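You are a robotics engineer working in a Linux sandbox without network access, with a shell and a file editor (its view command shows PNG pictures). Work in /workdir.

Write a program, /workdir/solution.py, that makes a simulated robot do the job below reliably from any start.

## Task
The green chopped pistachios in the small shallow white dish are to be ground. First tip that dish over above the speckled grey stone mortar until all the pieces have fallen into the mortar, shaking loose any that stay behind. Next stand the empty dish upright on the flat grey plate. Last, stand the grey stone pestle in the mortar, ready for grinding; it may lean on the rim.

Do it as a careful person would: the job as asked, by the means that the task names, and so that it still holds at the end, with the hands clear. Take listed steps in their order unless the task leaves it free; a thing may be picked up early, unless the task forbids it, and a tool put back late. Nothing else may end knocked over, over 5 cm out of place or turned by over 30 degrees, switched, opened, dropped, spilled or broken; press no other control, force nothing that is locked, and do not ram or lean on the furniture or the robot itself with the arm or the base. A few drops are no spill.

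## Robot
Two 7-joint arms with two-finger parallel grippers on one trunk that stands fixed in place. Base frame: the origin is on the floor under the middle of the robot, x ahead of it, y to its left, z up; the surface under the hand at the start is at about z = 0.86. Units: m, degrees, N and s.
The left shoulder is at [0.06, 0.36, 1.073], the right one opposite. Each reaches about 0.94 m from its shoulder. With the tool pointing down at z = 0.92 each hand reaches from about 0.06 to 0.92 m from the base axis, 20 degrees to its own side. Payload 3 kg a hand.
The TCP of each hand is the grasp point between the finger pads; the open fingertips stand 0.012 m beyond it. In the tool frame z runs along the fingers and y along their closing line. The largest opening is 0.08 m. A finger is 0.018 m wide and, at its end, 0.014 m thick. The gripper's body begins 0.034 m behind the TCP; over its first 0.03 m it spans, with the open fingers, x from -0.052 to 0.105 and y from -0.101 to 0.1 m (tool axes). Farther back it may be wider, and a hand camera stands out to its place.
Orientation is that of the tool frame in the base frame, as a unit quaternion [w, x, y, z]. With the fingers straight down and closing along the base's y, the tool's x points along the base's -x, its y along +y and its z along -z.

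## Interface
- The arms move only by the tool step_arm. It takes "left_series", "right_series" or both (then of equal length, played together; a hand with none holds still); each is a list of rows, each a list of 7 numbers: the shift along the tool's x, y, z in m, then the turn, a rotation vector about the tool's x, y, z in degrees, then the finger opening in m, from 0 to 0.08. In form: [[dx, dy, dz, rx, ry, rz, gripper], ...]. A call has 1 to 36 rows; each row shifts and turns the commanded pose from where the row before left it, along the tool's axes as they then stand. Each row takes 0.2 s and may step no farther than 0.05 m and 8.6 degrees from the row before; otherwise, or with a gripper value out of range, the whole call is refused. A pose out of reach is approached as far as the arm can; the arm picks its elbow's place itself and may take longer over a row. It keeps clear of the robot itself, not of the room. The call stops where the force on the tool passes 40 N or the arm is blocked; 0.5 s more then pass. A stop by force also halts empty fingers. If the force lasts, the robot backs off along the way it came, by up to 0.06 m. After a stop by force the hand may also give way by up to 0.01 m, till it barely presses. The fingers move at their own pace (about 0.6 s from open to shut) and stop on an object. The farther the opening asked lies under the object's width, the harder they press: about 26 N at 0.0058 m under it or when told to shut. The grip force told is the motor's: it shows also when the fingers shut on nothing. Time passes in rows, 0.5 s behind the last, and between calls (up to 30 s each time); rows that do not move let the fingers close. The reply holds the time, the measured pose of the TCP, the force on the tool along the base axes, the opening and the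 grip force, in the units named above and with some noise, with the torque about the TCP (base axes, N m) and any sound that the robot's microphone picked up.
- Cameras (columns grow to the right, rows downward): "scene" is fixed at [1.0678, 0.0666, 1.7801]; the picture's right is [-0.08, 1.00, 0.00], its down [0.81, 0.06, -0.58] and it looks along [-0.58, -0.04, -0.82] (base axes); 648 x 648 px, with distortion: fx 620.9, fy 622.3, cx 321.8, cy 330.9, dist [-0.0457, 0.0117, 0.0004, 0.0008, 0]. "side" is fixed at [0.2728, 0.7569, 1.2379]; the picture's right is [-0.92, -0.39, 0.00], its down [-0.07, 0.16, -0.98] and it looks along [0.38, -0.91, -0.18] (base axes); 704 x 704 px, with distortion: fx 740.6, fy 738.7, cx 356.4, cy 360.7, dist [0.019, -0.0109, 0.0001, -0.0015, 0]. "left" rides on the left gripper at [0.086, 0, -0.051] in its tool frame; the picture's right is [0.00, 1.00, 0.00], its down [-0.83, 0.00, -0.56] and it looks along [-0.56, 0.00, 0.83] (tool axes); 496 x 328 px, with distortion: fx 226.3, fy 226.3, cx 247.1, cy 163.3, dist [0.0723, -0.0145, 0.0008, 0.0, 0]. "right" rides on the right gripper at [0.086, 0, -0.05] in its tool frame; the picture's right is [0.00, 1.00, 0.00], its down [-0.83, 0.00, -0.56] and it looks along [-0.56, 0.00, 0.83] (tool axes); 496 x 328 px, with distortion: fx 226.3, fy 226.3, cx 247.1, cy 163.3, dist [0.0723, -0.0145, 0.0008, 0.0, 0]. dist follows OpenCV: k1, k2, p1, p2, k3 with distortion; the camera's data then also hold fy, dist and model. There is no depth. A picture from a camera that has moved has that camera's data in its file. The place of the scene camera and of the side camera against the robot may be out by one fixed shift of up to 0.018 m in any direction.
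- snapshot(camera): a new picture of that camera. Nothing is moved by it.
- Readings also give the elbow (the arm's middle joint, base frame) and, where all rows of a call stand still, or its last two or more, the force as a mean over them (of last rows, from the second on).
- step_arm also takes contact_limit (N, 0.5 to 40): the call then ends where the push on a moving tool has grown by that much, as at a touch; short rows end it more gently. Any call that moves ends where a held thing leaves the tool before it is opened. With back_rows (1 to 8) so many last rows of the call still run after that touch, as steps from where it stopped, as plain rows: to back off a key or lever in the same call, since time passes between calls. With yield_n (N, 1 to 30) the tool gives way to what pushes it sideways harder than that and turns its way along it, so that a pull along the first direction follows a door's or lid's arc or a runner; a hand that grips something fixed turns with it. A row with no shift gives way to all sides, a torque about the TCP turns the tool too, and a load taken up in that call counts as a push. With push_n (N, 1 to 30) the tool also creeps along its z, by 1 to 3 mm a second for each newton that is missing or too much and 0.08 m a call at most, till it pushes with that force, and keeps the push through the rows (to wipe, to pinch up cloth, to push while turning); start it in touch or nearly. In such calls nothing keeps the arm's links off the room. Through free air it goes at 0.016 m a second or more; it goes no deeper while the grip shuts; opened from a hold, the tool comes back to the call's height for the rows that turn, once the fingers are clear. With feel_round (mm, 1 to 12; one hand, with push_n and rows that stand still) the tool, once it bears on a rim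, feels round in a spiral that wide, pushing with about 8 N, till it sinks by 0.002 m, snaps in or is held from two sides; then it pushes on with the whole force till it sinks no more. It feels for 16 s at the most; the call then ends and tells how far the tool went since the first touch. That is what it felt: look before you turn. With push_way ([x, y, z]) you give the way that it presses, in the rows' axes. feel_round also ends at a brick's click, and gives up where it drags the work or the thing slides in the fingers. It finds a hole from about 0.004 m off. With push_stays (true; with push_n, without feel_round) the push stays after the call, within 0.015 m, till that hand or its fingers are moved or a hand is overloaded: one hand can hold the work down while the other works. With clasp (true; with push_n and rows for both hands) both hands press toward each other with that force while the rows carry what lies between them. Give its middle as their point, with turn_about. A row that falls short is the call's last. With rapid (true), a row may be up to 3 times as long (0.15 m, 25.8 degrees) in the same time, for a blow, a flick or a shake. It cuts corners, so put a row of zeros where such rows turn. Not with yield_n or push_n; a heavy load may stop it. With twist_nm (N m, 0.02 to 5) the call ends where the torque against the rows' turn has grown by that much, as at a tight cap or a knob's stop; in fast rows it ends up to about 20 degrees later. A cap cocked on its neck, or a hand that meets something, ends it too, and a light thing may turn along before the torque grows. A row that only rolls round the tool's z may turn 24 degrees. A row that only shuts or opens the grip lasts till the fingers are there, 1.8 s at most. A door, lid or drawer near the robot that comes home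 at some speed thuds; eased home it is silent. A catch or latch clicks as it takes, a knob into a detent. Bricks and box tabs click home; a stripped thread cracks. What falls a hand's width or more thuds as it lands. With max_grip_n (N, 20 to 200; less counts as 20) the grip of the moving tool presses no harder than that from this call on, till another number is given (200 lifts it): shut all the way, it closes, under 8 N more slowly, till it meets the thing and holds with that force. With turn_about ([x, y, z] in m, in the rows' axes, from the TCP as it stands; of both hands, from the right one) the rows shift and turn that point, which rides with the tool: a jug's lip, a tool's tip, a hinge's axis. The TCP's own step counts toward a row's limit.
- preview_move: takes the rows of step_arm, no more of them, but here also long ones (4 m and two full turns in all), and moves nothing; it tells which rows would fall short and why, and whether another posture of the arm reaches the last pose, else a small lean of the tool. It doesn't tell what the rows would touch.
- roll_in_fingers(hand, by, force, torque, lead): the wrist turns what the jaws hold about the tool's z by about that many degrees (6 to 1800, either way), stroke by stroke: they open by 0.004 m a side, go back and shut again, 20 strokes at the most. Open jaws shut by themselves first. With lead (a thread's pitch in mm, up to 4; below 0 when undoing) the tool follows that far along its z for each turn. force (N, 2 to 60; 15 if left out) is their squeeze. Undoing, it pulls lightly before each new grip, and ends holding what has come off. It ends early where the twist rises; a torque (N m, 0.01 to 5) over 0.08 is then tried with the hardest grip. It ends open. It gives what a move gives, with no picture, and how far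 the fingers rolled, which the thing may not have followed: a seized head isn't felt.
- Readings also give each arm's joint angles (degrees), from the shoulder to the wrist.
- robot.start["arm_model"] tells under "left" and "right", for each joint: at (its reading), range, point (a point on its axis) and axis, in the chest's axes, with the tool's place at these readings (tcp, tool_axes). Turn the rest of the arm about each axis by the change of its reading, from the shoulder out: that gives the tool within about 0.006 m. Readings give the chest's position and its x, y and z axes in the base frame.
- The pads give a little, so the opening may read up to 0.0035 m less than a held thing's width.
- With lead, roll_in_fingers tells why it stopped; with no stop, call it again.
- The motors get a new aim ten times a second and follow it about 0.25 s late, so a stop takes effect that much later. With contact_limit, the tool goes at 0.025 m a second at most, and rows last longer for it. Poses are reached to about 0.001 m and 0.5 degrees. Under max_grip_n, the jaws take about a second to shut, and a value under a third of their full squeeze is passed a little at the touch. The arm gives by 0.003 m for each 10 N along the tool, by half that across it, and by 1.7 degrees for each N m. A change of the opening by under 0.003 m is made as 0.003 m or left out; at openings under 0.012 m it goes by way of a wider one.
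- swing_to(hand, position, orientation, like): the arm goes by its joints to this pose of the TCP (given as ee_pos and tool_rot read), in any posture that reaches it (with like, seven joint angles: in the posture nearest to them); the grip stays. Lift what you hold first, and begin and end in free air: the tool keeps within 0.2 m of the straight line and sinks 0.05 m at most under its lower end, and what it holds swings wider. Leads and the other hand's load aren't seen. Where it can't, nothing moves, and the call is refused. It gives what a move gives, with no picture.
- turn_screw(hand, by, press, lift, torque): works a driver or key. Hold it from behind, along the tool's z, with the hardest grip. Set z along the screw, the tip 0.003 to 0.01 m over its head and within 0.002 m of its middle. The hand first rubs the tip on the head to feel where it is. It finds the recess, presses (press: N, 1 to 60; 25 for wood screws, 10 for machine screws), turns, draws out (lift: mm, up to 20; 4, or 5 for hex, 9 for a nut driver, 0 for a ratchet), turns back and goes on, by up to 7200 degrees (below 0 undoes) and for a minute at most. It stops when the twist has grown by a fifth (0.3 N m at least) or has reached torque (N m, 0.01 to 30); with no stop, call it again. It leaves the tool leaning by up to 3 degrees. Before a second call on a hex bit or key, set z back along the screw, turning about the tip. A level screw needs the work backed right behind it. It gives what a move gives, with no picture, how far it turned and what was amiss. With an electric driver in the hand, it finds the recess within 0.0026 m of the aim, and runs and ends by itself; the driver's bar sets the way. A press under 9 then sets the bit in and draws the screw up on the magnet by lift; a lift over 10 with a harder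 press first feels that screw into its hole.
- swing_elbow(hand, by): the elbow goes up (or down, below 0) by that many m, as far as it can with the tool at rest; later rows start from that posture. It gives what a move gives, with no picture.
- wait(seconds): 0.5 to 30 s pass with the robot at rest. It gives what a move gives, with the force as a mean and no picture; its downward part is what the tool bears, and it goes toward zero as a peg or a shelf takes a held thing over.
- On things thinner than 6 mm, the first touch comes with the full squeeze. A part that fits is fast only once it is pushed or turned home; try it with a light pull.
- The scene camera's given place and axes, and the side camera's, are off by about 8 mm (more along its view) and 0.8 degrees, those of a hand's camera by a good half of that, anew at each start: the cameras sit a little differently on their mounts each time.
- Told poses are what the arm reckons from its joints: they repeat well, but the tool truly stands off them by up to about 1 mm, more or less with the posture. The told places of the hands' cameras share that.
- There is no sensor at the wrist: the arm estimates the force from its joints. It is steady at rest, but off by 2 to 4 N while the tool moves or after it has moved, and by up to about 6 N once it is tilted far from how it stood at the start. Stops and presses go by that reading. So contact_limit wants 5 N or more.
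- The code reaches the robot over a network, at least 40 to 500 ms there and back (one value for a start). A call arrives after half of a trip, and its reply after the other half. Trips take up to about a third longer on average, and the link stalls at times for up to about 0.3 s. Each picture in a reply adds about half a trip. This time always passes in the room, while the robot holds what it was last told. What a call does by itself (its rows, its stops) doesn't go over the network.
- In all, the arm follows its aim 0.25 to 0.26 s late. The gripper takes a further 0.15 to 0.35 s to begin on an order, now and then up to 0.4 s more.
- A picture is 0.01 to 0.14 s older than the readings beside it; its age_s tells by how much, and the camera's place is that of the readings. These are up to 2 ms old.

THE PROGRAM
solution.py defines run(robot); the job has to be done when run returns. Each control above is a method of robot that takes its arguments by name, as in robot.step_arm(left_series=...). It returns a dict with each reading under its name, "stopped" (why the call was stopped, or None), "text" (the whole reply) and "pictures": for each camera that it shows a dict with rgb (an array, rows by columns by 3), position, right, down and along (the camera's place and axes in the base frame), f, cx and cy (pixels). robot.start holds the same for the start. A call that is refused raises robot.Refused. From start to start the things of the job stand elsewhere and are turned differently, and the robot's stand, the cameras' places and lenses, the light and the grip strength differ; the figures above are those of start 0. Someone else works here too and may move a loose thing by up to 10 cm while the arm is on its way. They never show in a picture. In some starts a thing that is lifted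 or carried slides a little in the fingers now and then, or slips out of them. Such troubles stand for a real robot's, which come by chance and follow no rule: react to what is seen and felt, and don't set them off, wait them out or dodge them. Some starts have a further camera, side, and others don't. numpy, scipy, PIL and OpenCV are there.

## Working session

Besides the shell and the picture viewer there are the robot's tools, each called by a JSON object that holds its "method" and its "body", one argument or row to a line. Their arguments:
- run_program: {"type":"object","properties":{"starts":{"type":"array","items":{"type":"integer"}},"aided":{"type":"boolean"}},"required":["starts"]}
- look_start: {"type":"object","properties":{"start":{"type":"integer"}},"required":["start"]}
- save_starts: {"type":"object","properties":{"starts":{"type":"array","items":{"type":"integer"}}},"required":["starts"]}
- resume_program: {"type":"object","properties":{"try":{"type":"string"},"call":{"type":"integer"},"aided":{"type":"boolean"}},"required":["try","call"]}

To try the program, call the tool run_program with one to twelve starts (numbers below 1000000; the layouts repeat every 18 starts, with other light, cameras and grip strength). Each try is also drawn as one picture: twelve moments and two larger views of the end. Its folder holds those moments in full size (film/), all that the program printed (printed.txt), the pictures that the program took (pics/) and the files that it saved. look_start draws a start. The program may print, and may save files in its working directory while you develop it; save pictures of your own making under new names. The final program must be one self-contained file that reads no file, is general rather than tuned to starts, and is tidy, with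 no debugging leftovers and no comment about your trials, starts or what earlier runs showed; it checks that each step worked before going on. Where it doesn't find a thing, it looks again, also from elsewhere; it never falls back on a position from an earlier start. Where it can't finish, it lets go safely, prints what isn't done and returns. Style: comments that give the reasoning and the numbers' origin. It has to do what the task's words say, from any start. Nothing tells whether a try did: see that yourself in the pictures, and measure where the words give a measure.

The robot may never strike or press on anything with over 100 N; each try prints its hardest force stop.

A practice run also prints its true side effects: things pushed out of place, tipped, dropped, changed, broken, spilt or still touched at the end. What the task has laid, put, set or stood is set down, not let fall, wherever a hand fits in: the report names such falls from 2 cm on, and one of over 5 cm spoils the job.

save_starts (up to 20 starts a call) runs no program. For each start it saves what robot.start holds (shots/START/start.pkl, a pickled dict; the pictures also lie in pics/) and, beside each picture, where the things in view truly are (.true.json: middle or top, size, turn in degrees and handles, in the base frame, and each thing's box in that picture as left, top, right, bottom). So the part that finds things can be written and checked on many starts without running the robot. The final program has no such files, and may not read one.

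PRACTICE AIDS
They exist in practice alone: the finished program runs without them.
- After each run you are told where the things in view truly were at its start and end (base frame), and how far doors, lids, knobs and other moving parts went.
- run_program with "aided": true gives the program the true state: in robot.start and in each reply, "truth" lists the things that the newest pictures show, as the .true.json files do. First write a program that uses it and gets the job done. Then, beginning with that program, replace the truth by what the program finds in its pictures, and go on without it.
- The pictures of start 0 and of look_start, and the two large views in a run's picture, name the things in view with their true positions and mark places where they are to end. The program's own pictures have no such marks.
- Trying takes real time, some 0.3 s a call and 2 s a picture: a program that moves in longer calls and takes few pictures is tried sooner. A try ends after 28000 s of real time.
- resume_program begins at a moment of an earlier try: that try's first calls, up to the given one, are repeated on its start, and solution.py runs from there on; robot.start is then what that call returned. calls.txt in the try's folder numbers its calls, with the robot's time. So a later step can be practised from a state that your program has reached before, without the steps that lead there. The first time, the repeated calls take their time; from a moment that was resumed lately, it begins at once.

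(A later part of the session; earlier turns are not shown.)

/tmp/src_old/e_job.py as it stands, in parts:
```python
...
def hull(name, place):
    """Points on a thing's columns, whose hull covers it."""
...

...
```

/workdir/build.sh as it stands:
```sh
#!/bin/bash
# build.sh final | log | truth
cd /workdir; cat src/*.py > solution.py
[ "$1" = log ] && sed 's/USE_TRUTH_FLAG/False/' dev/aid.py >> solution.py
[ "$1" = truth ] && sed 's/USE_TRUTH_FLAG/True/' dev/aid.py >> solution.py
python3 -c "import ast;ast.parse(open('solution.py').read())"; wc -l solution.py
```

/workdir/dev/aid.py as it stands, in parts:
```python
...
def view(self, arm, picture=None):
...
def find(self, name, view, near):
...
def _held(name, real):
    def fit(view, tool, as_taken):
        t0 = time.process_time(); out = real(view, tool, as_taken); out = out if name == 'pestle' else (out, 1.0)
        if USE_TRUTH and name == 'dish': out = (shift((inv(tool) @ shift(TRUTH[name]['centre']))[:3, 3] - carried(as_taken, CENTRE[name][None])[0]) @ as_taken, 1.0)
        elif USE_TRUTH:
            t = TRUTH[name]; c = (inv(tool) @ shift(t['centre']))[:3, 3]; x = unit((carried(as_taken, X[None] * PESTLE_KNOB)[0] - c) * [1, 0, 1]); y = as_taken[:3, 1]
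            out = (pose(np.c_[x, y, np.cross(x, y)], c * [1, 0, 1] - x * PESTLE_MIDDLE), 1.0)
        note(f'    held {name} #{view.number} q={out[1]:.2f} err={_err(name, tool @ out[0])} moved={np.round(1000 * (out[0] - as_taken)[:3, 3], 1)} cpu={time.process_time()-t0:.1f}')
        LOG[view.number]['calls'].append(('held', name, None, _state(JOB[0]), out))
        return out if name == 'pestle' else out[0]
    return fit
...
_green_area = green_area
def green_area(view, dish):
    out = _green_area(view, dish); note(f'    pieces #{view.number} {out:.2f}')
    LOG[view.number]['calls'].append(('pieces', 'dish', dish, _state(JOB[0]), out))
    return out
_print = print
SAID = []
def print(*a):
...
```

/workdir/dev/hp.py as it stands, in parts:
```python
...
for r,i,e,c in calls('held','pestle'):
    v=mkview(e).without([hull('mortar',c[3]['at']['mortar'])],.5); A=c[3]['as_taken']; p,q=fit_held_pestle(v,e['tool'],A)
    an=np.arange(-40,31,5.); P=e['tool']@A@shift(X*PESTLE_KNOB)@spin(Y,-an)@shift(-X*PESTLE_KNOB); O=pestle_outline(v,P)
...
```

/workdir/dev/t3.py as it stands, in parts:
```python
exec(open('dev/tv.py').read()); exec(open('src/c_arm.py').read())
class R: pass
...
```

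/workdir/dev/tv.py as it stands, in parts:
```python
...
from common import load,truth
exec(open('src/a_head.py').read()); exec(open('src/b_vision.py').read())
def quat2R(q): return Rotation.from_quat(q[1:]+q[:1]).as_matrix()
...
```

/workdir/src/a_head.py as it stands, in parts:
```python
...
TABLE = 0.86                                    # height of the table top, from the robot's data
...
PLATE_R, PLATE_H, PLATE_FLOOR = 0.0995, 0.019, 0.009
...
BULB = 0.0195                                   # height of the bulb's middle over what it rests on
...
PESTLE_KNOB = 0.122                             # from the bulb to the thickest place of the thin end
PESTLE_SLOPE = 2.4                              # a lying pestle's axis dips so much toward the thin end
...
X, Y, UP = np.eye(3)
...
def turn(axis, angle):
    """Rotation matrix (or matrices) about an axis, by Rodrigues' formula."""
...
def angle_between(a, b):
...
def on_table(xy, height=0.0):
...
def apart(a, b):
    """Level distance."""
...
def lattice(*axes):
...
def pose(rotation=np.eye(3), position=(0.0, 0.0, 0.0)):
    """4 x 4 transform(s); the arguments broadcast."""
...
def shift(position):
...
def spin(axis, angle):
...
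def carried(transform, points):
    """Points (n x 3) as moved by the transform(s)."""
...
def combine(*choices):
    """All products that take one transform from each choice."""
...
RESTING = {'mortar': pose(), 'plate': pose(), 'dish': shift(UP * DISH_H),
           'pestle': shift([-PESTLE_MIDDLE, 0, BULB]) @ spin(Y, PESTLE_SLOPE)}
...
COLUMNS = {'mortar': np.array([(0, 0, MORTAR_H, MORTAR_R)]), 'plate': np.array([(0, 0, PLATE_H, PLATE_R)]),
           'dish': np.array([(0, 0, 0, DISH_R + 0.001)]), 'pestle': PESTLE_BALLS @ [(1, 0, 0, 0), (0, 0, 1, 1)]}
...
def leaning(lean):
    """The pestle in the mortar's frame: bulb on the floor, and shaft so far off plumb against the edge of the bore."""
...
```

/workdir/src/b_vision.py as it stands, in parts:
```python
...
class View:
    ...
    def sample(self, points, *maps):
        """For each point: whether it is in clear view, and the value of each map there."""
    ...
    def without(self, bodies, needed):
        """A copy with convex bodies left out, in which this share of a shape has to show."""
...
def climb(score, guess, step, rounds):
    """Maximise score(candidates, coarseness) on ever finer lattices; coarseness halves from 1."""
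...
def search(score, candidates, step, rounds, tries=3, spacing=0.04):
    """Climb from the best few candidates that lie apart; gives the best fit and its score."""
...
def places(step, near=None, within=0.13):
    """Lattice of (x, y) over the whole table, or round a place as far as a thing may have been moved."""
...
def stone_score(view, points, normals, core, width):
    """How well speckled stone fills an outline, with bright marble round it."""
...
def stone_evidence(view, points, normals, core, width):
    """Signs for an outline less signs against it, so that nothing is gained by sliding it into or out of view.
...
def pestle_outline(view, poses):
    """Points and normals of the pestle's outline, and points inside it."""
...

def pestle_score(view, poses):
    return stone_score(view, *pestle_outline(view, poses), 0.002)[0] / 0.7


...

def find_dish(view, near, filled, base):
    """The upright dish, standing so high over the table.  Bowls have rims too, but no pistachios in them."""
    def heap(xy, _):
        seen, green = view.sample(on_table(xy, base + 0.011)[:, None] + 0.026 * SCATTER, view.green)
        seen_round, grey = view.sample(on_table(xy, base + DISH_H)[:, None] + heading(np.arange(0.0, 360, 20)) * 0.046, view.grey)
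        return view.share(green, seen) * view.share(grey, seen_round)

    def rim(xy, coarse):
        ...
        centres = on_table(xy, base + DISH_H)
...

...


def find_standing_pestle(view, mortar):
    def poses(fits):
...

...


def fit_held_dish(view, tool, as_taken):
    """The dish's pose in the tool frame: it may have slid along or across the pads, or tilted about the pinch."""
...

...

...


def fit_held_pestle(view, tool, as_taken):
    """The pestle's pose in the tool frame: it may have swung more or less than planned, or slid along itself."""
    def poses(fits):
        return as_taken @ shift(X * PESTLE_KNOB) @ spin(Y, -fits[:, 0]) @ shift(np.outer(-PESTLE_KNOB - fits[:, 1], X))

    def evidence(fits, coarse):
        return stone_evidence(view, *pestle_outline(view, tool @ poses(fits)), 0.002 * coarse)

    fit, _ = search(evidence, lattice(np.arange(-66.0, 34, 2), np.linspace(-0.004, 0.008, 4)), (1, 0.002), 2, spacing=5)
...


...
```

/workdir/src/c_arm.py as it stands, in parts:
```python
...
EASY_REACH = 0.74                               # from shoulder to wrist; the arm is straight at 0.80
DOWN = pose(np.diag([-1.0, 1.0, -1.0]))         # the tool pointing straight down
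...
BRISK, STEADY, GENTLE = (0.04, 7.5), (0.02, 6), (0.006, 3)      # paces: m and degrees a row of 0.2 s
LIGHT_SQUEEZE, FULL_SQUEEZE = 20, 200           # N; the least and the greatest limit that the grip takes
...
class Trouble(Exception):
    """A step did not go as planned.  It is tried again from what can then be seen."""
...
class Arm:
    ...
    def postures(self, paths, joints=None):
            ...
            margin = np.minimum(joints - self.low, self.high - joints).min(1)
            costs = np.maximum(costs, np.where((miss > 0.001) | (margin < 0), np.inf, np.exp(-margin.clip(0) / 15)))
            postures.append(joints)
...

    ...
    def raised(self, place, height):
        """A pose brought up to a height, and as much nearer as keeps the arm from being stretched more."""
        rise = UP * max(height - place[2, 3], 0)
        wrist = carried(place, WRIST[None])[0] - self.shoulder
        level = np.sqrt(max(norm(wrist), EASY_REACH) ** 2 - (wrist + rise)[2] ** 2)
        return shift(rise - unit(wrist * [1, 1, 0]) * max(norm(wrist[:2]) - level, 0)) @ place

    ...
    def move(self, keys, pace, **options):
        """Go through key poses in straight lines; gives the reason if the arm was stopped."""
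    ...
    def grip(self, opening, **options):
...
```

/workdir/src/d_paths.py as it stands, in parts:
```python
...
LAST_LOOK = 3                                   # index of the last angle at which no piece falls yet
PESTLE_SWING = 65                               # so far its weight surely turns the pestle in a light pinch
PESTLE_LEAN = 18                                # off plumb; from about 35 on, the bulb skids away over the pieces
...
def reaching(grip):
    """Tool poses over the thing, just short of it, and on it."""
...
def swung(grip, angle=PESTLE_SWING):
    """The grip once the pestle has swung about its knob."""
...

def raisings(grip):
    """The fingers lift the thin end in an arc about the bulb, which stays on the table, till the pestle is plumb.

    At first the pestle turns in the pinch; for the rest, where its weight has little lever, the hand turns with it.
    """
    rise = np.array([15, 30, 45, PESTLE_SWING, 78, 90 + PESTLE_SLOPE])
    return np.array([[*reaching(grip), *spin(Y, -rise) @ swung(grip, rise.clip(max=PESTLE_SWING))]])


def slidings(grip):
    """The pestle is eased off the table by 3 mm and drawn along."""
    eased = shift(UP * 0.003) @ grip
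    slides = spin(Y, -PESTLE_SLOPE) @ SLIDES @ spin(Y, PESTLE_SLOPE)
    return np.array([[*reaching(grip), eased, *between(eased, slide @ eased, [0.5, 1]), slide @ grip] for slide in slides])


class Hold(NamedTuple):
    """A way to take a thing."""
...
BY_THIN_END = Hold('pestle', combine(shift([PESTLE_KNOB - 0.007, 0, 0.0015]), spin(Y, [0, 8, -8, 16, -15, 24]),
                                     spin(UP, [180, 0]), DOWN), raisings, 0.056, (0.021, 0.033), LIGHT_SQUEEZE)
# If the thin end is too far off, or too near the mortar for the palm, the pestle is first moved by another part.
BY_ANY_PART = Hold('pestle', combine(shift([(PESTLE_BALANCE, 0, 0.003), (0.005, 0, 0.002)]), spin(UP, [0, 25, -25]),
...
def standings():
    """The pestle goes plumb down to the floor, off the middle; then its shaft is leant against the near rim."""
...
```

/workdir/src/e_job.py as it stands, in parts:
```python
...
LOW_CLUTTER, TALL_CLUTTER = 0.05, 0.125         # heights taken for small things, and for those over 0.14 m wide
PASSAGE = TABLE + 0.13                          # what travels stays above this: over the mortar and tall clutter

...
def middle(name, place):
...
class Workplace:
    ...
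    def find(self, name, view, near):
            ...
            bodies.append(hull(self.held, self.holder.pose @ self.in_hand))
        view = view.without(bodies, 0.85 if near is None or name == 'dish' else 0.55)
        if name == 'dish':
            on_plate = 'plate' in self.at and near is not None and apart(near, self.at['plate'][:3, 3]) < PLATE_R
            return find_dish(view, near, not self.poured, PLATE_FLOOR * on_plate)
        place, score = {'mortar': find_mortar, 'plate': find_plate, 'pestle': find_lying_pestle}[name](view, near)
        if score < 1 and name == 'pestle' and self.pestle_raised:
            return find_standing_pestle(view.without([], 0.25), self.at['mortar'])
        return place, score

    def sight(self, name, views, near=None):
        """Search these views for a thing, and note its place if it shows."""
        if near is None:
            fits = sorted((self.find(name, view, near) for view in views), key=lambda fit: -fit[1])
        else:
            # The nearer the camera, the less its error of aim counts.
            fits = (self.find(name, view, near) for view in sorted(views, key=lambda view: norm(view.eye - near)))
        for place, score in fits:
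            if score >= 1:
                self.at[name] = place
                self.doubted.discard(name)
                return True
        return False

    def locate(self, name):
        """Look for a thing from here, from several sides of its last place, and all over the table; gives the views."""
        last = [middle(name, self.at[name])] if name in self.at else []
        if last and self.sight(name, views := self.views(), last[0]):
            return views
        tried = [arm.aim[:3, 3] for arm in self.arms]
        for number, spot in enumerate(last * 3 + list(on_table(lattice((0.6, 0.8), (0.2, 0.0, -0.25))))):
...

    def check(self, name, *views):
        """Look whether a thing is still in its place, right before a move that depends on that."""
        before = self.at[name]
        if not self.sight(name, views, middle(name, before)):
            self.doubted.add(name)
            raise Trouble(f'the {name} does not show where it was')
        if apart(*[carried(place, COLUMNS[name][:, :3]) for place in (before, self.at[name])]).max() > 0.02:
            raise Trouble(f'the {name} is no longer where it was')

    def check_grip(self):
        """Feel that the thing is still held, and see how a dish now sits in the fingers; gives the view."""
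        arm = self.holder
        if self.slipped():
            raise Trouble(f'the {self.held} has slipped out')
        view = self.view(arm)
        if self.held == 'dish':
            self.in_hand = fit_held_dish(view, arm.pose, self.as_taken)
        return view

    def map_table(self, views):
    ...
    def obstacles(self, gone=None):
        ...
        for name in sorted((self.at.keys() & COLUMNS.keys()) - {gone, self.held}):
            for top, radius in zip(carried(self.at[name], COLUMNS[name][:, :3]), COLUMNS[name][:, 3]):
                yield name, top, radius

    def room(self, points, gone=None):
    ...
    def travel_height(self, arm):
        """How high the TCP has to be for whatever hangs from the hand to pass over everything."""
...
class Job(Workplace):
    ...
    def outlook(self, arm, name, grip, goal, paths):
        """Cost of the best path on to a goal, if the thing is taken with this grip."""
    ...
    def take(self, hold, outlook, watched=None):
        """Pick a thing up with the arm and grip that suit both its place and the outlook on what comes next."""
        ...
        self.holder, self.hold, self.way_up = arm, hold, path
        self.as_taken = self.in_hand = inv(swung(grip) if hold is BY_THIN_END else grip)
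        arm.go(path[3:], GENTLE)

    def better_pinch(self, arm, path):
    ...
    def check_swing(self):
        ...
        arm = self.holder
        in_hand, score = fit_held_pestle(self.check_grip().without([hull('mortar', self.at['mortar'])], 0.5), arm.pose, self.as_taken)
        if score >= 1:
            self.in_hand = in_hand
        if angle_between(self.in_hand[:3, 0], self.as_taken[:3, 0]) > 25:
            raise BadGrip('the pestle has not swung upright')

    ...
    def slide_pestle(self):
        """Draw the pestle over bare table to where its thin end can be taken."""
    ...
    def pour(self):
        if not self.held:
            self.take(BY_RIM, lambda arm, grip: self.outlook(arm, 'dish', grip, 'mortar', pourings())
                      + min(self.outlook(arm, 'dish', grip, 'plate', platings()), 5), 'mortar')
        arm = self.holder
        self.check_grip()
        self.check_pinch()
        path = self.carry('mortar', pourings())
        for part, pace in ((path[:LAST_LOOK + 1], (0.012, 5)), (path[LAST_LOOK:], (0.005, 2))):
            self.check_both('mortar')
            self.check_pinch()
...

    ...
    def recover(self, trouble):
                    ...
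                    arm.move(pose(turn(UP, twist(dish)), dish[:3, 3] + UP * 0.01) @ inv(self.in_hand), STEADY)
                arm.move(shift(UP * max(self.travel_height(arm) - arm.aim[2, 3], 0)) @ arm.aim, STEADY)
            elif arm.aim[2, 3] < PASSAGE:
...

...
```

View /workdir/pics/a.png

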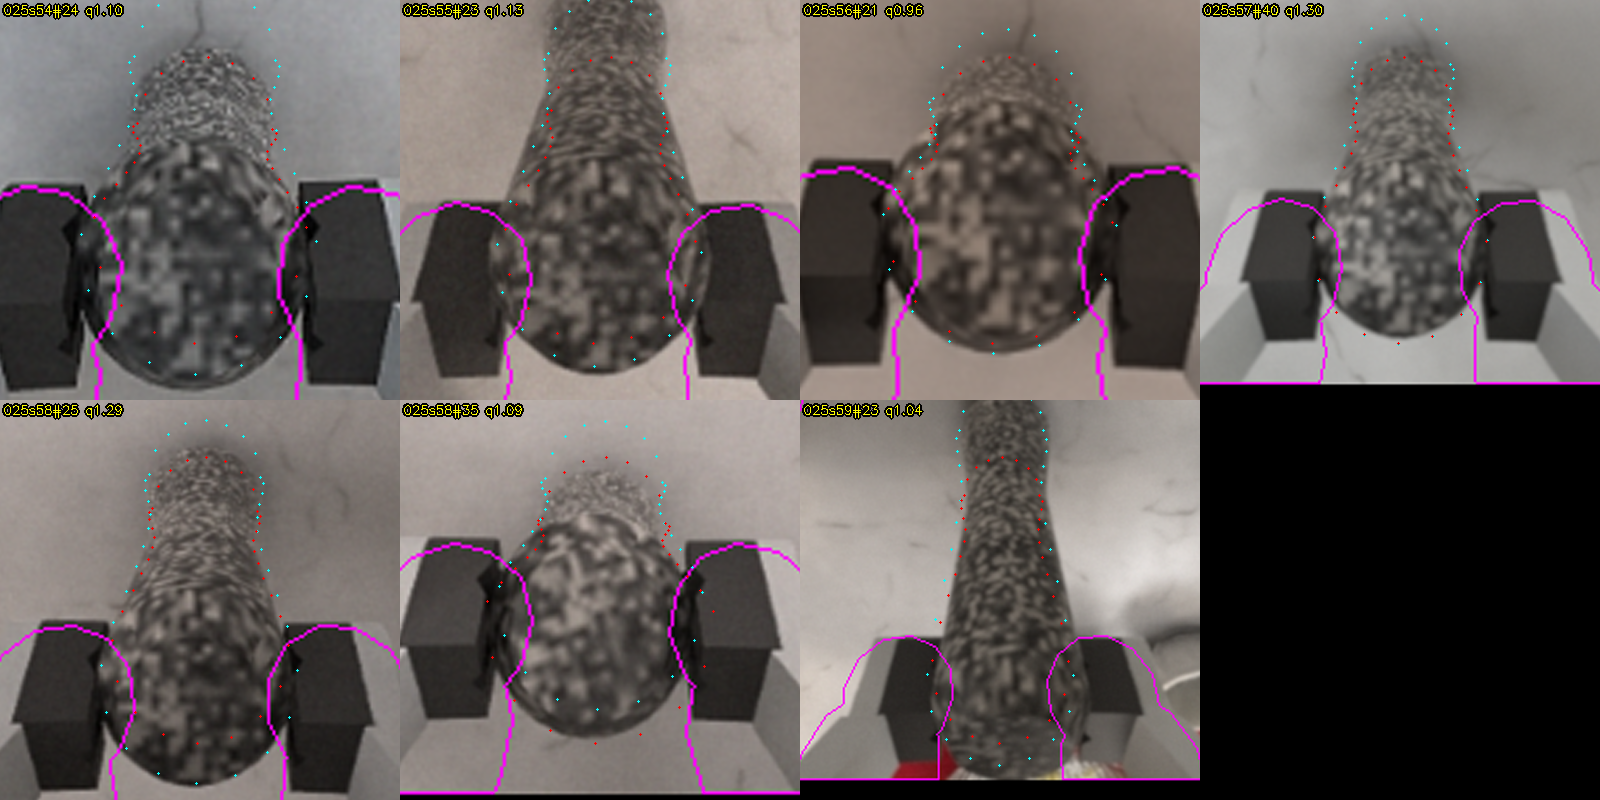

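```bash
cd /workdir && awk '/^t=/{t=substr($1,3)+0} t>=86&&t<=109' runs/025_start59/trace.txt | cut -c1-330; grep -n "t=12[89]\|t=1[34]" runs/025_start59/trace.txt | cut -c1-220; python3 dev/lm.py 025_start57 12 13 14 15 29 30
```

```text
t=87.0 l grip<take<stand_pestle n=1 p=[0.7181, 0.1771, 0.9995] w=0.0557 G=0.1 F=[1.8, 0.9, 0.2] q=[ 15  22  -4 103  34  48 -85]   
    find pestle #21 left q=1.29 err=[ 1.5 -2.6 -1.9] p=[0.766 0.007 0.88 ] cpu=0.3
t=89.3 l take<stand_pestle n=5 p=[0.7297, 0.1348, 0.9113] w=0.0557 G=0.1 F=[1.0, 1.1, 1.4] q=[ 15  33   0  99  37  39 -87]   
    find pestle #22 left q=1.02 err=[ 1.5 -1.6 -1.9] p=[0.766 0.008 0.88 ] cpu=0.4
t=90.9 l take<stand_pestle n=1 p=[0.7304, 0.1356, 0.9113] w=0.0557 G=0.0 F=[1.0, 1.2, 1.5] q=[ 15  33   0  99  37  40 -87]   
t=93.2 l take<stand_pestle n=7 p=[0.7348, 0.1187, 0.8762] w=0.0557 G=0.0 F=[1.5, 1.4, 1.0] q=[ 16  38   1  97  38  36 -87]   
t=95.5 l grip<take<stand_pestle n=1 p=[0.7345, 0.1187, 0.8757] w=0.0273 G=19.2 F=[1.9, 1.5, 0.9] q=[ 16  38   1  97  38  37 -87]   
t=103.3 l take<stand_pestle n=36 p=[0.7662, 0.0055, 0.9999] w=0.0273 G=19.1 F=[1.4, 1.1, -2.9] q=[ 31  56 -11  44  10  80 -51] held err=[-0.9  1.7 -0.2] tilt=90  
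t=104.5 l take<stand_pestle n=1 p=[0.7661, 0.0014, 0.9991] w=0.0273 G=19.7 F=[1.7, 0.4, -2.8] q=[ 30  67 -11  23   9  91 -49] held err=[-0.8  1.9  0.2] tilt=92  
    held pestle #23 q=1.04 err=[  4.4 -17.8  -3. ] moved=[-35.    0.   -0.5] cpu=0.1
t=106.4 l grip<stand_pestle n=1 p=[0.7662, 0.0017, 0.9996] w=0.0273 G=32.1 F=[1.4, 0.2, -2.5] q=[ 30  67 -11  23   9  91 -49] held err=[  4.5 -16.5  -2.5] tilt=91  
Trying again: there is no way for the hand to its next place.
t=107.5 l recover n=8 p=[0.7662, 0.0017, 0.9996] w=0.0273 G=31.8 F=[0.9, 0.4, -2.2] q=[ 30  67 -11  23   9  91 -49] held err=[  4.5 -16.5  -2.5] tilt=91  
Trying again: there is no way for the hand to its next place.
31:t=53.6 l pour n=31 p=[0.5696, -0.0103, 1.0847] w=0.0037 G=32.1 F=[1.1, 1.4, -1.6] q=[ 82  32 -30 112 -95  94  52] held err=[ 0.8  0.2 -0.4] tilt=128  
106:t=128.3 l recover n=2 p=[0.7373, 0.0162, 1.1235] w=0.0273 G=32.1 F=[1.9, 0.5, -3.5] q=[ 28  55  -2  26   1  99 -48] held err=[  5.2 -17.4  -2.5] tilt=91  
108:t=129.3 l recover n=1 p=[0.7366, 0.0168, 1.1274] w=0.0273 G=32.1 F=[0.9, 1.2, -2.7] q=[ 28  54  -2  26   1  99 -48] held err=[  4.6 -16.9  -1.6] tilt=91  
111:t=130.2 l recover<abandon n=1 p=[0.7335, 0.0178, 1.1332] w=0.0273 G=31.9 F=[0.4, 0.8, -2.5] q=[ 28  54  -2  27   1 100 -48] held err=[  4.3 -16.7  -1.8] tilt=91  
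112:t=136.9 l abandon n=36 p=[0.7347, 0.0191, 0.9989] w=0.0273 G=31.8 F=[1.3, 1.1, -2.8] q=[ 28  44  -1  64   0  72 -48] held err=[  4.6 -17.5  -2.1] tilt=91 stopped in row 25 (left hand): the force on the tool changed b
113:t=138.2 l grip<release<abandon n=1 p=[0.7347, 0.0191, 0.999] w=0.0563 G=0.1 F=[1.2, 1.1, -0.5] q=[ 28  44  -1  64   0  72 -48]   
114:t=139.9 l release<abandon n=5 p=[0.734, 0.0184, 1.0493] w=0.0563 G=0.1 F=[1.0, 0.0, 0.0] q=[ 27  43  -1  58   0  79 -48]   
115:t=140.9 l release<abandon n=2 p=[0.727, 0.0225, 1.0789] w=0.0563 G=0.1 F=[0.8, -0.3, -0.9] q=[ 27  40  -1  58   0  82 -48]   
116:t=142.6 l swing_home<retire n=5 p=[0.7017, 0.0346, 1.1592] w=0.0563 G=0.1 F=[1.6, 1.3, -0.4] q=[ 27  34   0  56   0  90 -48]   
117:t=145.4 swing left None
118:t=146.7 r swing_home<retire n=3 p=[0.5441, -0.4291, 1.1599] w=0.08 G=0.0 F=[0.0, 2.6, 2.3] q=[   9  -12  -22  118   13   77 -105]   
```

View /workdir/pics/a.png

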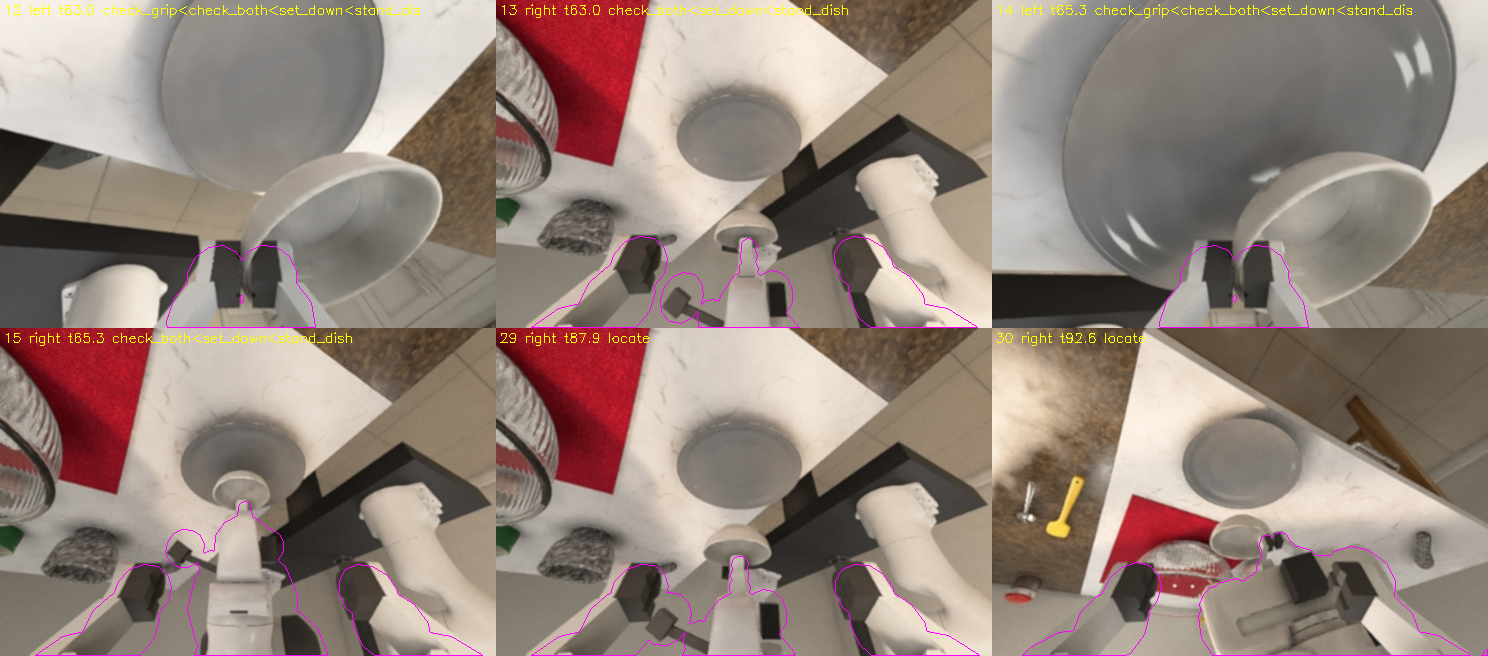

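```bash
cd /workdir && export OMP_NUM_THREADS=1 && cat > dev/sub.py <<'E'
def sub(f,pairs):
    s=open(f).read()
    for a,b in pairs:
        assert s.count(a)==1,(f,a,s.count(a))
        s=s.replace(a,b)
    open(f,'w').write(s)
def cut(f,a,b,new):
    s=open(f).read(); i=s.index(a); j=s.index(b,i); open(f,'w').write(s[:i]+new+s[j:])
E
python3 - <<'E'
exec(open('dev/sub.py').read())
f='src/b_vision.py'
cut(f,'def pestle_score','def find_dish','''def pestle_evidence(view, poses, coarse):
    return stone_evidence(view, *pestle_outline(view, poses), 0.003 * coarse)


def pestle_score(view, poses):
    return stone_score(view, *pestle_outline(view, poses), 0.002) / 0.7


def find_pestle(view, near, on_end):
    """The pestle on the table.  Its bulb is blunt, so once it has been raised it may also stand there on end."""
    def lying(fits):
        return pose(turn(UP, fits[:, 2]), on_table(fits)) @ RESTING['pestle']

    def upright(fits):
        return pose(turn(Y, -90), on_table(fits, BULB))

    def rate(poses):
        return lambda fits, coarse: pestle_evidence(view, poses(fits), coarse)

    spots = places(0.008, near)
    seen, stone = view.sample(on_table(spots, BULB), view.stone)
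    spots = spots[seen & (stone > 0.4)]
    if not len(spots):
        return pose(), 0.0
    angles, step = np.arange(0.0, 180, 12), (0.004, 0.004, 5)
    fit, _ = search(rate(lying), np.column_stack([np.repeat(spots, len(angles), 0), np.tile(angles, len(spots))]), step, 2)
    fits = [(lying, *climb(rate(lying), fit + [0, 0, about], step, 4)) for about in (0, 180)]
    if on_end:
        fits.append((upright, *search(rate(upright), spots, step[:2], 4)))
    poses, fit, _ = max(fits, key=lambda fit: fit[2])
    return poses(fit[None])[0], pestle_score(view, poses(fit[None]))[0]


def find_pestle_in_mortar(view, mortar):
    def poses(fits):
        return mortar @ spin(UP, fits[:, 0]) @ leaning(fits[:, 1].clip(5, 52))

    fit, _ = search(lambda fits, coarse: pestle_evidence(view, poses(fits), coarse),
                    lattice(np.arange(0.0, 360, 8), np.arange(8.0, 53, 4)), (4, 2), 3, spacing=20)
    return poses(fit[None])[0], pestle_score(view, poses(fit[None]))[0]


''')
cut(f,'def find_standing_pestle','def fit_held_dish','')
cut(f,'def fit_held_pestle','def green_area','''def fit_held_pestle(view, tool, as_taken):
    """The pestle's pose in the tool frame: it may have swung more or less than planned, though rarely by much."""
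    angles = np.arange(-66.0, 31, 2)
    poses = as_taken @ shift(X * PESTLE_KNOB) @ spin(Y, -angles) @ shift(X * -PESTLE_KNOB)
    return poses[np.argmax(pestle_evidence(view, tool @ poses, 0.4) + 0.7 * pestle_score(view, tool @ poses) - 0.1 * np.sqrt(np.abs(angles) / 5))]


''')
sub('src/c_arm.py',[
('''        """A pose brought up to a height, and as much nearer as keeps the arm from being stretched more."""''','''        """A pose brought up to a height, and as much nearer as eases an arm that is close to being stretched."""'''),
("max(norm(wrist), EASY_REACH) ** 2","max(norm(wrist) - 0.012, EASY_REACH) ** 2"),
("np.inf, np.exp(-margin.clip(0) / 15)))","np.inf, np.exp(-margin.clip(0) / 15) + 3 * np.exp(-margin.clip(0) / 8)))"),
])
f='src/d_paths.py'
sub(f,[("PESTLE_SWING = 65                               # so far its weight surely turns","PESTLE_SWING = 70                               # so far its weight turns")])
cut(f,'def raisings','def slidings','''def raisings(grip):
    """The fingers lift the thin end in an arc about the bulb, till the pestle is plumb.

    At first the bulb stays on the table and the pestle turns in the pinch.  For the rest, where its weight has
    little lever, it hangs free and the hand turns with it.
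    """
    rise, lift = np.array([(15, 0), (30, 0), (45, 0.001), (58, 0.003), (PESTLE_SWING, 0.010), (90 + PESTLE_SLOPE, 0.020)]).T
    return np.array([[*reaching(grip), *shift(np.outer(lift, UP)) @ spin(Y, -rise) @ swung(grip, rise.clip(max=PESTLE_SWING))]])


def uprootings(grip):
    return spin(X, np.arange(0.0, 360, 30))[:, None] @ np.array([*reaching(grip), shift(X * 0.02) @ grip])


''')
sub(f,[("# If the thin end is too far off,","""# A pestle that stands on end is taken from above.
BY_TOP = Hold('pestle', combine(shift(X * (PESTLE_KNOB + 0.001)), spin(Y, [90, 70, 110]), DOWN), uprootings, 0.066, (0.021, 0.033))
# If the thin end is too far off,""")])
f='src/e_job.py'
cut(f,"        view = view.without(bodies, 0.85 if","    def locate",'''        view = view.without(bodies, 0.85 if near is None or name == 'dish' else 0.55)
        if name == 'dish':
            on_plate = 'plate' in self.at and near is not None and apart(near, self.at['plate'][:3, 3]) < PLATE_R
            return find_dish(view, near, not self.poured, PLATE_FLOOR * on_plate)
        if name == 'pestle':
            if self.pestle_raised:
                # A shaft that sticks out of the mortar would pass for a pestle that lies behind it.
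                place, score = find_pestle_in_mortar(view.without([], 0.25), self.at['mortar'])
                if score > LIKELY:
                    return place, score
            return find_pestle(view, near, self.pestle_raised)
        return (find_mortar if name == 'mortar' else find_plate)(view, near)

    def fits(self, name, views, near):
        """A thing's fits in these views, the most exact first: the nearer the camera, the less its error of aim counts."""
        if near is None:
            return sorted((self.find(name, view, near) for view in views), key=lambda fit: -fit[1])
        return (self.find(name, view, near) for view in sorted(views, key=lambda view: norm(view.eye - near)))

    def sight(self, name, views, near=None):
        """Search these views for a thing, and note its place if it shows."""
        for place, score in self.fits(name, views, near):
            if score >= 1:
                self.at[name] = place
                self.doubted.discard(name)
                return True
        return False

''')
cut(f,"    def check(self","    def check_grip",'''    def check(self, name, *views):
        """Look whether a thing is still in its place, right before a move that depends on that."""
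        before, confirmed = self.at[name], False
        for place, score in self.fits(name, views, middle(name, before)):
            moved = apart(*[carried(pose, COLUMNS[name][:, :3]) for pose in (before, place)]).max()
            if score >= 1:
                self.at[name] = place
                self.doubted.discard(name)
                if moved > 0.02:
                    raise Trouble(f'the {name} is no longer where it was')
                return
            # A half hidden thing fits less well; but by chance the best fit would hardly land on the old place.
            confirmed |= score > LIKELY and moved < 0.012
        if not confirmed:
            self.doubted.add(name)
            raise Trouble(f'the {name} does not show where it was')
        self.doubted.discard(name)

''')
sub(f,[
("PASSAGE = TABLE + 0.13 ","LIKELY = 0.5                                    # a fit's score that hints at a thing, where 1 proves it\nPASSAGE = TABLE + 0.13 "),
("carried(pose, COLUMNS[name][:, :3]) for pose in (before, place)","carried(either, COLUMNS[name][:, :3]) for either in (before, place)"),
("""            for top, radius in zip(carried(self.at[name], COLUMNS[name][:, :3]), COLUMNS[name][:, 3]):
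                yield name, top, radius
""","""            for x, y, z, radius in COLUMNS[name]:
                yield name, (self.at[name] @ [x, y, 0, 1])[:3] + UP * z, radius
"""),
("""        in_hand, score = fit_held_pestle(self.check_grip().without([hull('mortar', self.at['mortar'])], 0.5), arm.pose, self.as_taken)
        if score >= 1:
            self.in_hand = in_hand
        if angle_between(self.in_hand[:3, 0], self.as_taken[:3, 0]) > 25:
""","""        self.in_hand = fit_held_pestle(self.check_grip().without([hull('mortar', self.at['mortar'])], 0.5), arm.pose, self.as_taken)
        if angle_between(self.in_hand[:3, 0], self.as_taken[:3, 0]) > 30:
"""),
("""        if not self.held:
            try:
                self.take(BY_THIN_END, lambda arm, grip: self.outlook(arm, 'pestle', swung(grip), 'mortar', standings()), 'mortar')
            except OutOfReach:
                return self.slide_pestle()
            self.check_swing()
            self.holder.grip(0.0, max_grip_n=FULL_SQUEEZE)
        self.pestle_raised = True
""","""        if not self.held and self.at['pestle'][2, 0] > 0.5:
            self.take(BY_TOP, lambda arm, grip: self.outlook(arm, 'pestle', grip, 'mortar', standings()), 'mortar')
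        elif not self.held:
            try:
                self.take(BY_THIN_END, lambda arm, grip: self.outlook(arm, 'pestle', swung(grip), 'mortar', standings()), 'mortar')
            except OutOfReach:
                return self.slide_pestle()
            self.check_swing()
            self.holder.grip(0.0, max_grip_n=FULL_SQUEEZE)
"""),
("""        self.as_taken = self.in_hand = inv(swung(grip) if hold is BY_THIN_END else grip)
""","""        self.as_taken = self.in_hand = inv(swung(grip) if hold is BY_THIN_END else grip)
        self.pestle_raised |= hold is BY_THIN_END
"""),
("                arm.move(shift(UP * max(self.travel_height(arm) - arm.aim[2, 3], 0)) @ arm.aim, STEADY)","                arm.move(arm.raised(arm.aim, self.travel_height(arm)), STEADY)"),
])
s=open('dev/aid.py').read()
s=s.replace("out = real(view, tool, as_taken); out = out if name == 'pestle' else (out, 1.0)","out = (real(view, tool, as_taken), 1.0)").replace("return out if name == 'pestle' else out[0]","return out[0]")
s=s.replace("_print = print\n","""if DROP_FLAG:
    _cs = Job.check_swing
    def check_swing(self):
        _cs(self)
        if not hasattr(self, 'dropped'):
            self.dropped = True; a = self.holder
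            if DROP_FLAG > 1: a.move(a.raised(a.aim, a.aim[2, 3] + DROP_FLAG / 100), STEADY)
            a.grip(0.05); a.move(a.raised(a.aim, a.aim[2, 3] + .05), STEADY); a.grip(0.0); raise Trouble('test drop')
    Job.check_swing = check_swing
_print = print
""")
open('dev/aid.py','w').write(s)
s=open('build.sh').read().replace("sed 's/USE_TRUTH_FLAG/False/'","sed \"s/USE_TRUTH_FLAG/False/; s/DROP_FLAG/${DROP:-0}/g\"").replace("sed 's/USE_TRUTH_FLAG/True/'","sed \"s/USE_TRUTH_FLAG/True/; s/DROP_FLAG/${DROP:-0}/g\""); open('build.sh','w').write(s)
s=open('dev/hp.py').read().replace("p,q=fit_held_pestle(v,e['tool'],A)","p=fit_held_pestle(v,e['tool'],A); q=0"); open('dev/hp.py','w').write(s)
E
RUNS=025 python3 dev/hp.py | cut -c1-40; RUNS=025 PUT=1 python3 dev/ev.py pestle
./build.sh log
```

```text
025s54 24 q0.00 [ 4. -1.  3.] ev 18 53 8
025s55 23 q0.00 [-0. -3. -3.] ev 73 53 5
025s56 21 q0.00 [-7.  3.  3.] ev 0 -3 16
025s57 40 q0.00 [-2. -4.  3.] ev 75 35 5
025s58 25 q0.00 [-2. -1.  4.] ev 62 63 4
025s58 35 q0.00 [ 1. -8.  5.] ev 24 20 4
025s59 23 q0.00 [-0. -1. -1.] ev 57 73 7
locate                 good 28 q[0.57 0.68 1.34] e[2.3 4.9 8.9] [ 2.  12.4]| bad 87 (vis 44) q[1.43 1.43 1.43] cpu 0.3
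take<slide_pestle<sp   good 0 q e | bad 5 (vis 0) q[0.16 0.16 0.5 ] cpu 0.3
take<sp                good 3 q[1.41 1.41 1.42] e[4.5 6.5 6.9] [0. 0.]| bad 39 (vis 1) q[0.74 0.77 1.12] cpu 0.3
1569 solution.py
```

{"method": "run_program", "body": {
  "starts": [60,61,62,63,64,65,59],
  "aided": true
}}

```text
start 60: the program ran to its end; ended at 172 s after 105 calls; force stops 0; side effects: none; picture: runs/026_start60/film.png
truly, at the start (base frame, m): dish of chopped pistachios middle [0.819, 0.074, 0.875], turned -20.0 degrees; mortar middle [0.638, 0.018, 0.905], turned 175.0 degrees; side plate middle [0.605, -0.3, 0.87], turned -173.0 degrees; pestle middle [0.876, 0.247, 0.879], turned -159.0 degrees; mortar top [0.638, 0.018, 0.884], turned 175.0 degrees
truly, at the end (base frame, m): dish of chopped pistachios middle [0.604, -0.3, 0.881], turned -43.0 degrees; mortar middle [0.638, 0.018, 0.905], turned 175.0 degrees; side plate middle [0.605, -0.3, 0.87], turned -173.0 degrees; pestle middle [0.671, 0.031, 0.956], turned -149.0 degrees; mortar top [0.638, 0.018, 0.884], turned 175.0 degrees
truly, parts that move: utensil drawer slides from 0 (shut) to 340 (open) mm: 0 at the start, 0 to 0 on the way, 0 at the end; kitchen scale tare button slides from 0 (shut) to 2 (open) mm: -0 at the start, -0 to -0 on the way, -0 at the end
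t=112.6 the pestle is no longer where it was.
t=169.4 The job is done.
pestle lean 22 radial 35

start 61: the program ran to its end; ended at 178 s after 107 calls; force stops 0; side effects: none; picture: runs/026_start61/film.png
truly, at the start (base frame, m): dish of chopped pistachios middle [0.764, 0.158, 0.875], turned 7.0 degrees; mortar middle [0.6, 0.083, 0.905], turned 178.0 degrees; side plate middle [0.593, -0.269, 0.87], turned 72.0 degrees; pestle middle [0.859, 0.324, 0.879], turned 24.0 degrees; mortar top [0.6, 0.083, 0.884], turned 178.0 degrees
truly, at the end (base frame, m): dish of chopped pistachios middle [0.593, -0.268, 0.881], turned 61.0 degrees; mortar middle [0.6, 0.083, 0.905], turned 178.0 degrees; side plate middle [0.593, -0.269, 0.87], turned 72.0 degrees; pestle middle [0.574, 0.059, 0.958], turned 45.0 degrees; mortar top [0.6, 0.083, 0.884], turned 178.0 degrees
truly, parts that move: kitchen scale tare button slides from 0 (shut) to 2 (open) mm: -0 at the start, -0 to -0 on the way, -0 at the end; utensil drawer slides from 0 (shut) to 340 (open) mm: 0 at the start, 0 to 0 on the way, 0 at the end
t=120.8 the pestle is no longer where it was.
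t=174.9 The job is done.
pestle lean 15 radial 35

start 62: the program ran to its end; ended at 190 s after 113 calls; force stops 0; side effects: none; picture: runs/026_start62/film.png
truly, at the start (base frame, m): dish of chopped pistachios middle [0.727, 0.062, 0.875], turned 16.0 degrees; mortar middle [0.565, -0.019, 0.905], turned 82.0 degrees; side plate middle [0.558, -0.267, 0.87], turned -122.0 degrees; pestle middle [0.583, 0.19, 0.879], turned -17.0 degrees; mortar top [0.565, -0.019, 0.884], turned 82.0 degrees; mixing bowl middle [0.9, -0.35, 0.919], turned -90.0 degrees
truly, at the end (base frame, m): dish of chopped pistachios middle [0.557, -0.266, 0.881], turned -7.0 degrees; mortar middle [0.565, -0.019, 0.905], turned 82.0 degrees; side plate middle [0.558, -0.267, 0.87], turned -122.0 degrees; pestle middle [0.531, -0.008, 0.957], turned -13.0 degrees; mixing bowl middle [0.9, -0.35, 0.919], turned -90.0 degrees
truly, parts that move: kitchen scale tare button slides from 0 (shut) to 2 (open) mm: -0 at the start, -0 to -0 on the way, -0 at the end
t=189.8 The job is done.
pestle lean 19 radial 36

start 63: the program ran to its end; ended at 171 s after 112 calls; force stops 0; side effects: none; picture: runs/026_start63/film.png
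truly, at the start (base frame, m): dish of chopped pistachios middle [0.818, 0.084, 0.875], turned 0.0 degrees; mortar middle [0.536, 0.036, 0.905], turned 77.0 degrees; side plate middle [0.575, -0.351, 0.87], turned 24.0 degrees; pestle middle [0.551, 0.351, 0.879], turned 52.0 degrees; mortar top [0.536, 0.036, 0.884], turned 77.0 degrees; mixing bowl middle [0.9, -0.3, 0.919], turned -90.0 degrees
truly, at the end (base frame, m): dish of chopped pistachios middle [0.577, -0.353, 0.881], turned -77.0 degrees; mortar middle [0.536, 0.036, 0.905], turned 77.0 degrees; side plate middle [0.575, -0.351, 0.87], turned 24.0 degrees; pestle middle [0.5, 0.021, 0.957], turned 23.0 degrees; mortar top [0.536, 0.036, 0.884], turned 77.0 degrees; mixing bowl middle [0.9, -0.3, 0.919], turned -90.0 degrees
truly, parts that move: utensil drawer slides from 0 (shut) to 340 (open) mm: 0 at the start, 0 to 0 on the way, 0 at the end; kitchen scale tare button slides from 0 (shut) to 2 (open) mm: -0 at the start, -0 to -0 on the way, -0 at the end; linen drawer slides from 0 (shut) to 340 (open) mm: 0 at the start, 0 to 0 on the way, 0 at the end
t=81.6 the pestle is no longer where it was.
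t=171.1 The job is done.
pestle lean 19 radial 39

start 64: the program ran to its end; ended at 160 s after 104 calls; force stops 0; side effects: none; picture: runs/026_start64/film.png
truly, at the start (base frame, m): dish of chopped pistachios middle [0.922, 0.275, 0.875], turned -134.0 degrees; mortar middle [0.543, -0.009, 0.905], turned 126.0 degrees; side plate middle [0.572, -0.285, 0.87], turned -156.0 degrees; pestle middle [0.694, 0.042, 0.879], turned 91.0 degrees; mortar top [0.543, -0.009, 0.884], turned 126.0 degrees
truly, at the end (base frame, m): dish of chopped pistachios middle [0.57, -0.283, 0.881], turned 136.0 degrees; mortar middle [0.543, -0.009, 0.905], turned 126.0 degrees; side plate middle [0.572, -0.285, 0.87], turned -156.0 degrees; pestle middle [0.51, -0.023, 0.956], turned 31.0 degrees; mortar top [0.543, -0.009, 0.884], turned 126.0 degrees
truly, parts that move: kitchen scale tare button slides from 0 (shut) to 2 (open) mm: -0 at the start, -0 to -0 on the way, -0 at the end; utensil drawer slides from 0 (shut) to 340 (open) mm: 0 at the start, 0 to 0 on the way, 0 at the end
t=150.5 the pestle does not show where it was.
t=157.5 The job is done.
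pestle lean 22 radial 36

start 65: the program ran to its end; ended at 358 s after 275 calls; force stops 0; side effects: none; picture: runs/026_start65/film.png
truly, at the start (base frame, m): dish of chopped pistachios middle [0.861, 0.221, 0.875], turned -135.0 degrees; mortar middle [0.686, 0.021, 0.905], turned 170.0 degrees; side plate middle [0.611, -0.3, 0.87], turned 88.0 degrees; pestle middle [0.692, 0.172, 0.879], turned 168.0 degrees; mortar top [0.686, 0.021, 0.884], turned 170.0 degrees
truly, at the end (base frame, m): dish of chopped pistachios middle [0.609, -0.301, 0.881], turned -127.0 degrees; mortar middle [0.686, 0.021, 0.905], turned 170.0 degrees; side plate middle [0.611, -0.3, 0.87], turned 88.0 degrees; pestle middle [0.674, -0.013, 0.956], turned 73.0 degrees; mortar top [0.686, 0.021, 0.884], turned 170.0 degrees
truly, parts that move: kitchen scale tare button slides from 0 (shut) to 2 (open) mm: -0 at the start, -0 to -0 on the way, -0 at the end; utensil drawer slides from 0 (shut) to 340 (open) mm: 0 at the start, 0 to 0 on the way, 0 at the end
t=32.9 the mortar does not show where it was.
t=45.5 the mortar does not show where it was.
t=58.4 the mortar does not show where it was.
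t=128.4 the dish has slid in the fingers by 0.005 m.
t=181.7 the dish has slid in the fingers by 0.010 m.
t=279.1 the left arm stopped: stopped in row 7 (left hand): the force on the tool changed by as much as was asked; the commanded pose now lies on the row's li
t=356.3 The job is done.
pestle lean 22 radial 36

start 59: the program ran to its end; ended at 161 s after 101 calls; force stops 0; side effects: none; picture: runs/026_start59/film.png
truly, at the start (base frame, m): dish of chopped pistachios middle [0.818, 0.208, 0.875], turned 172.0 degrees; mortar middle [0.606, 0.013, 0.905], turned -178.0 degrees; side plate middle [0.544, -0.257, 0.87], turned -168.0 degrees; pestle middle [0.749, 0.064, 0.879], turned -74.0 degrees; mortar top [0.606, 0.013, 0.884], turned -178.0 degrees; pinch bowl middle [0.863, -0.161, 0.881], turned -90.0 degrees
truly, at the end (base frame, m): dish of chopped pistachios middle [0.547, -0.256, 0.881], turned 81.0 degrees; mortar middle [0.606, 0.013, 0.905], turned -178.0 degrees; side plate middle [0.544, -0.257, 0.87], turned -168.0 degrees; pestle middle [0.608, 0.032, 0.944], turned -98.0 degrees; mortar top [0.606, 0.013, 0.884], turned -178.0 degrees; pinch bowl middle [0.863, -0.161, 0.881], turned -90.0 degrees
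truly, parts that move: kitchen scale tare button slides from 0 (shut) to 2 (open) mm: -0 at the start, -0 to -0 on the way, -0 at the end; utensil drawer slides from 0 (shut) to 340 (open) mm: 0 at the start, 0 to 0 on the way, 0 at the end
t=160.7 The job is done.
pestle lean 44 radial 19
```

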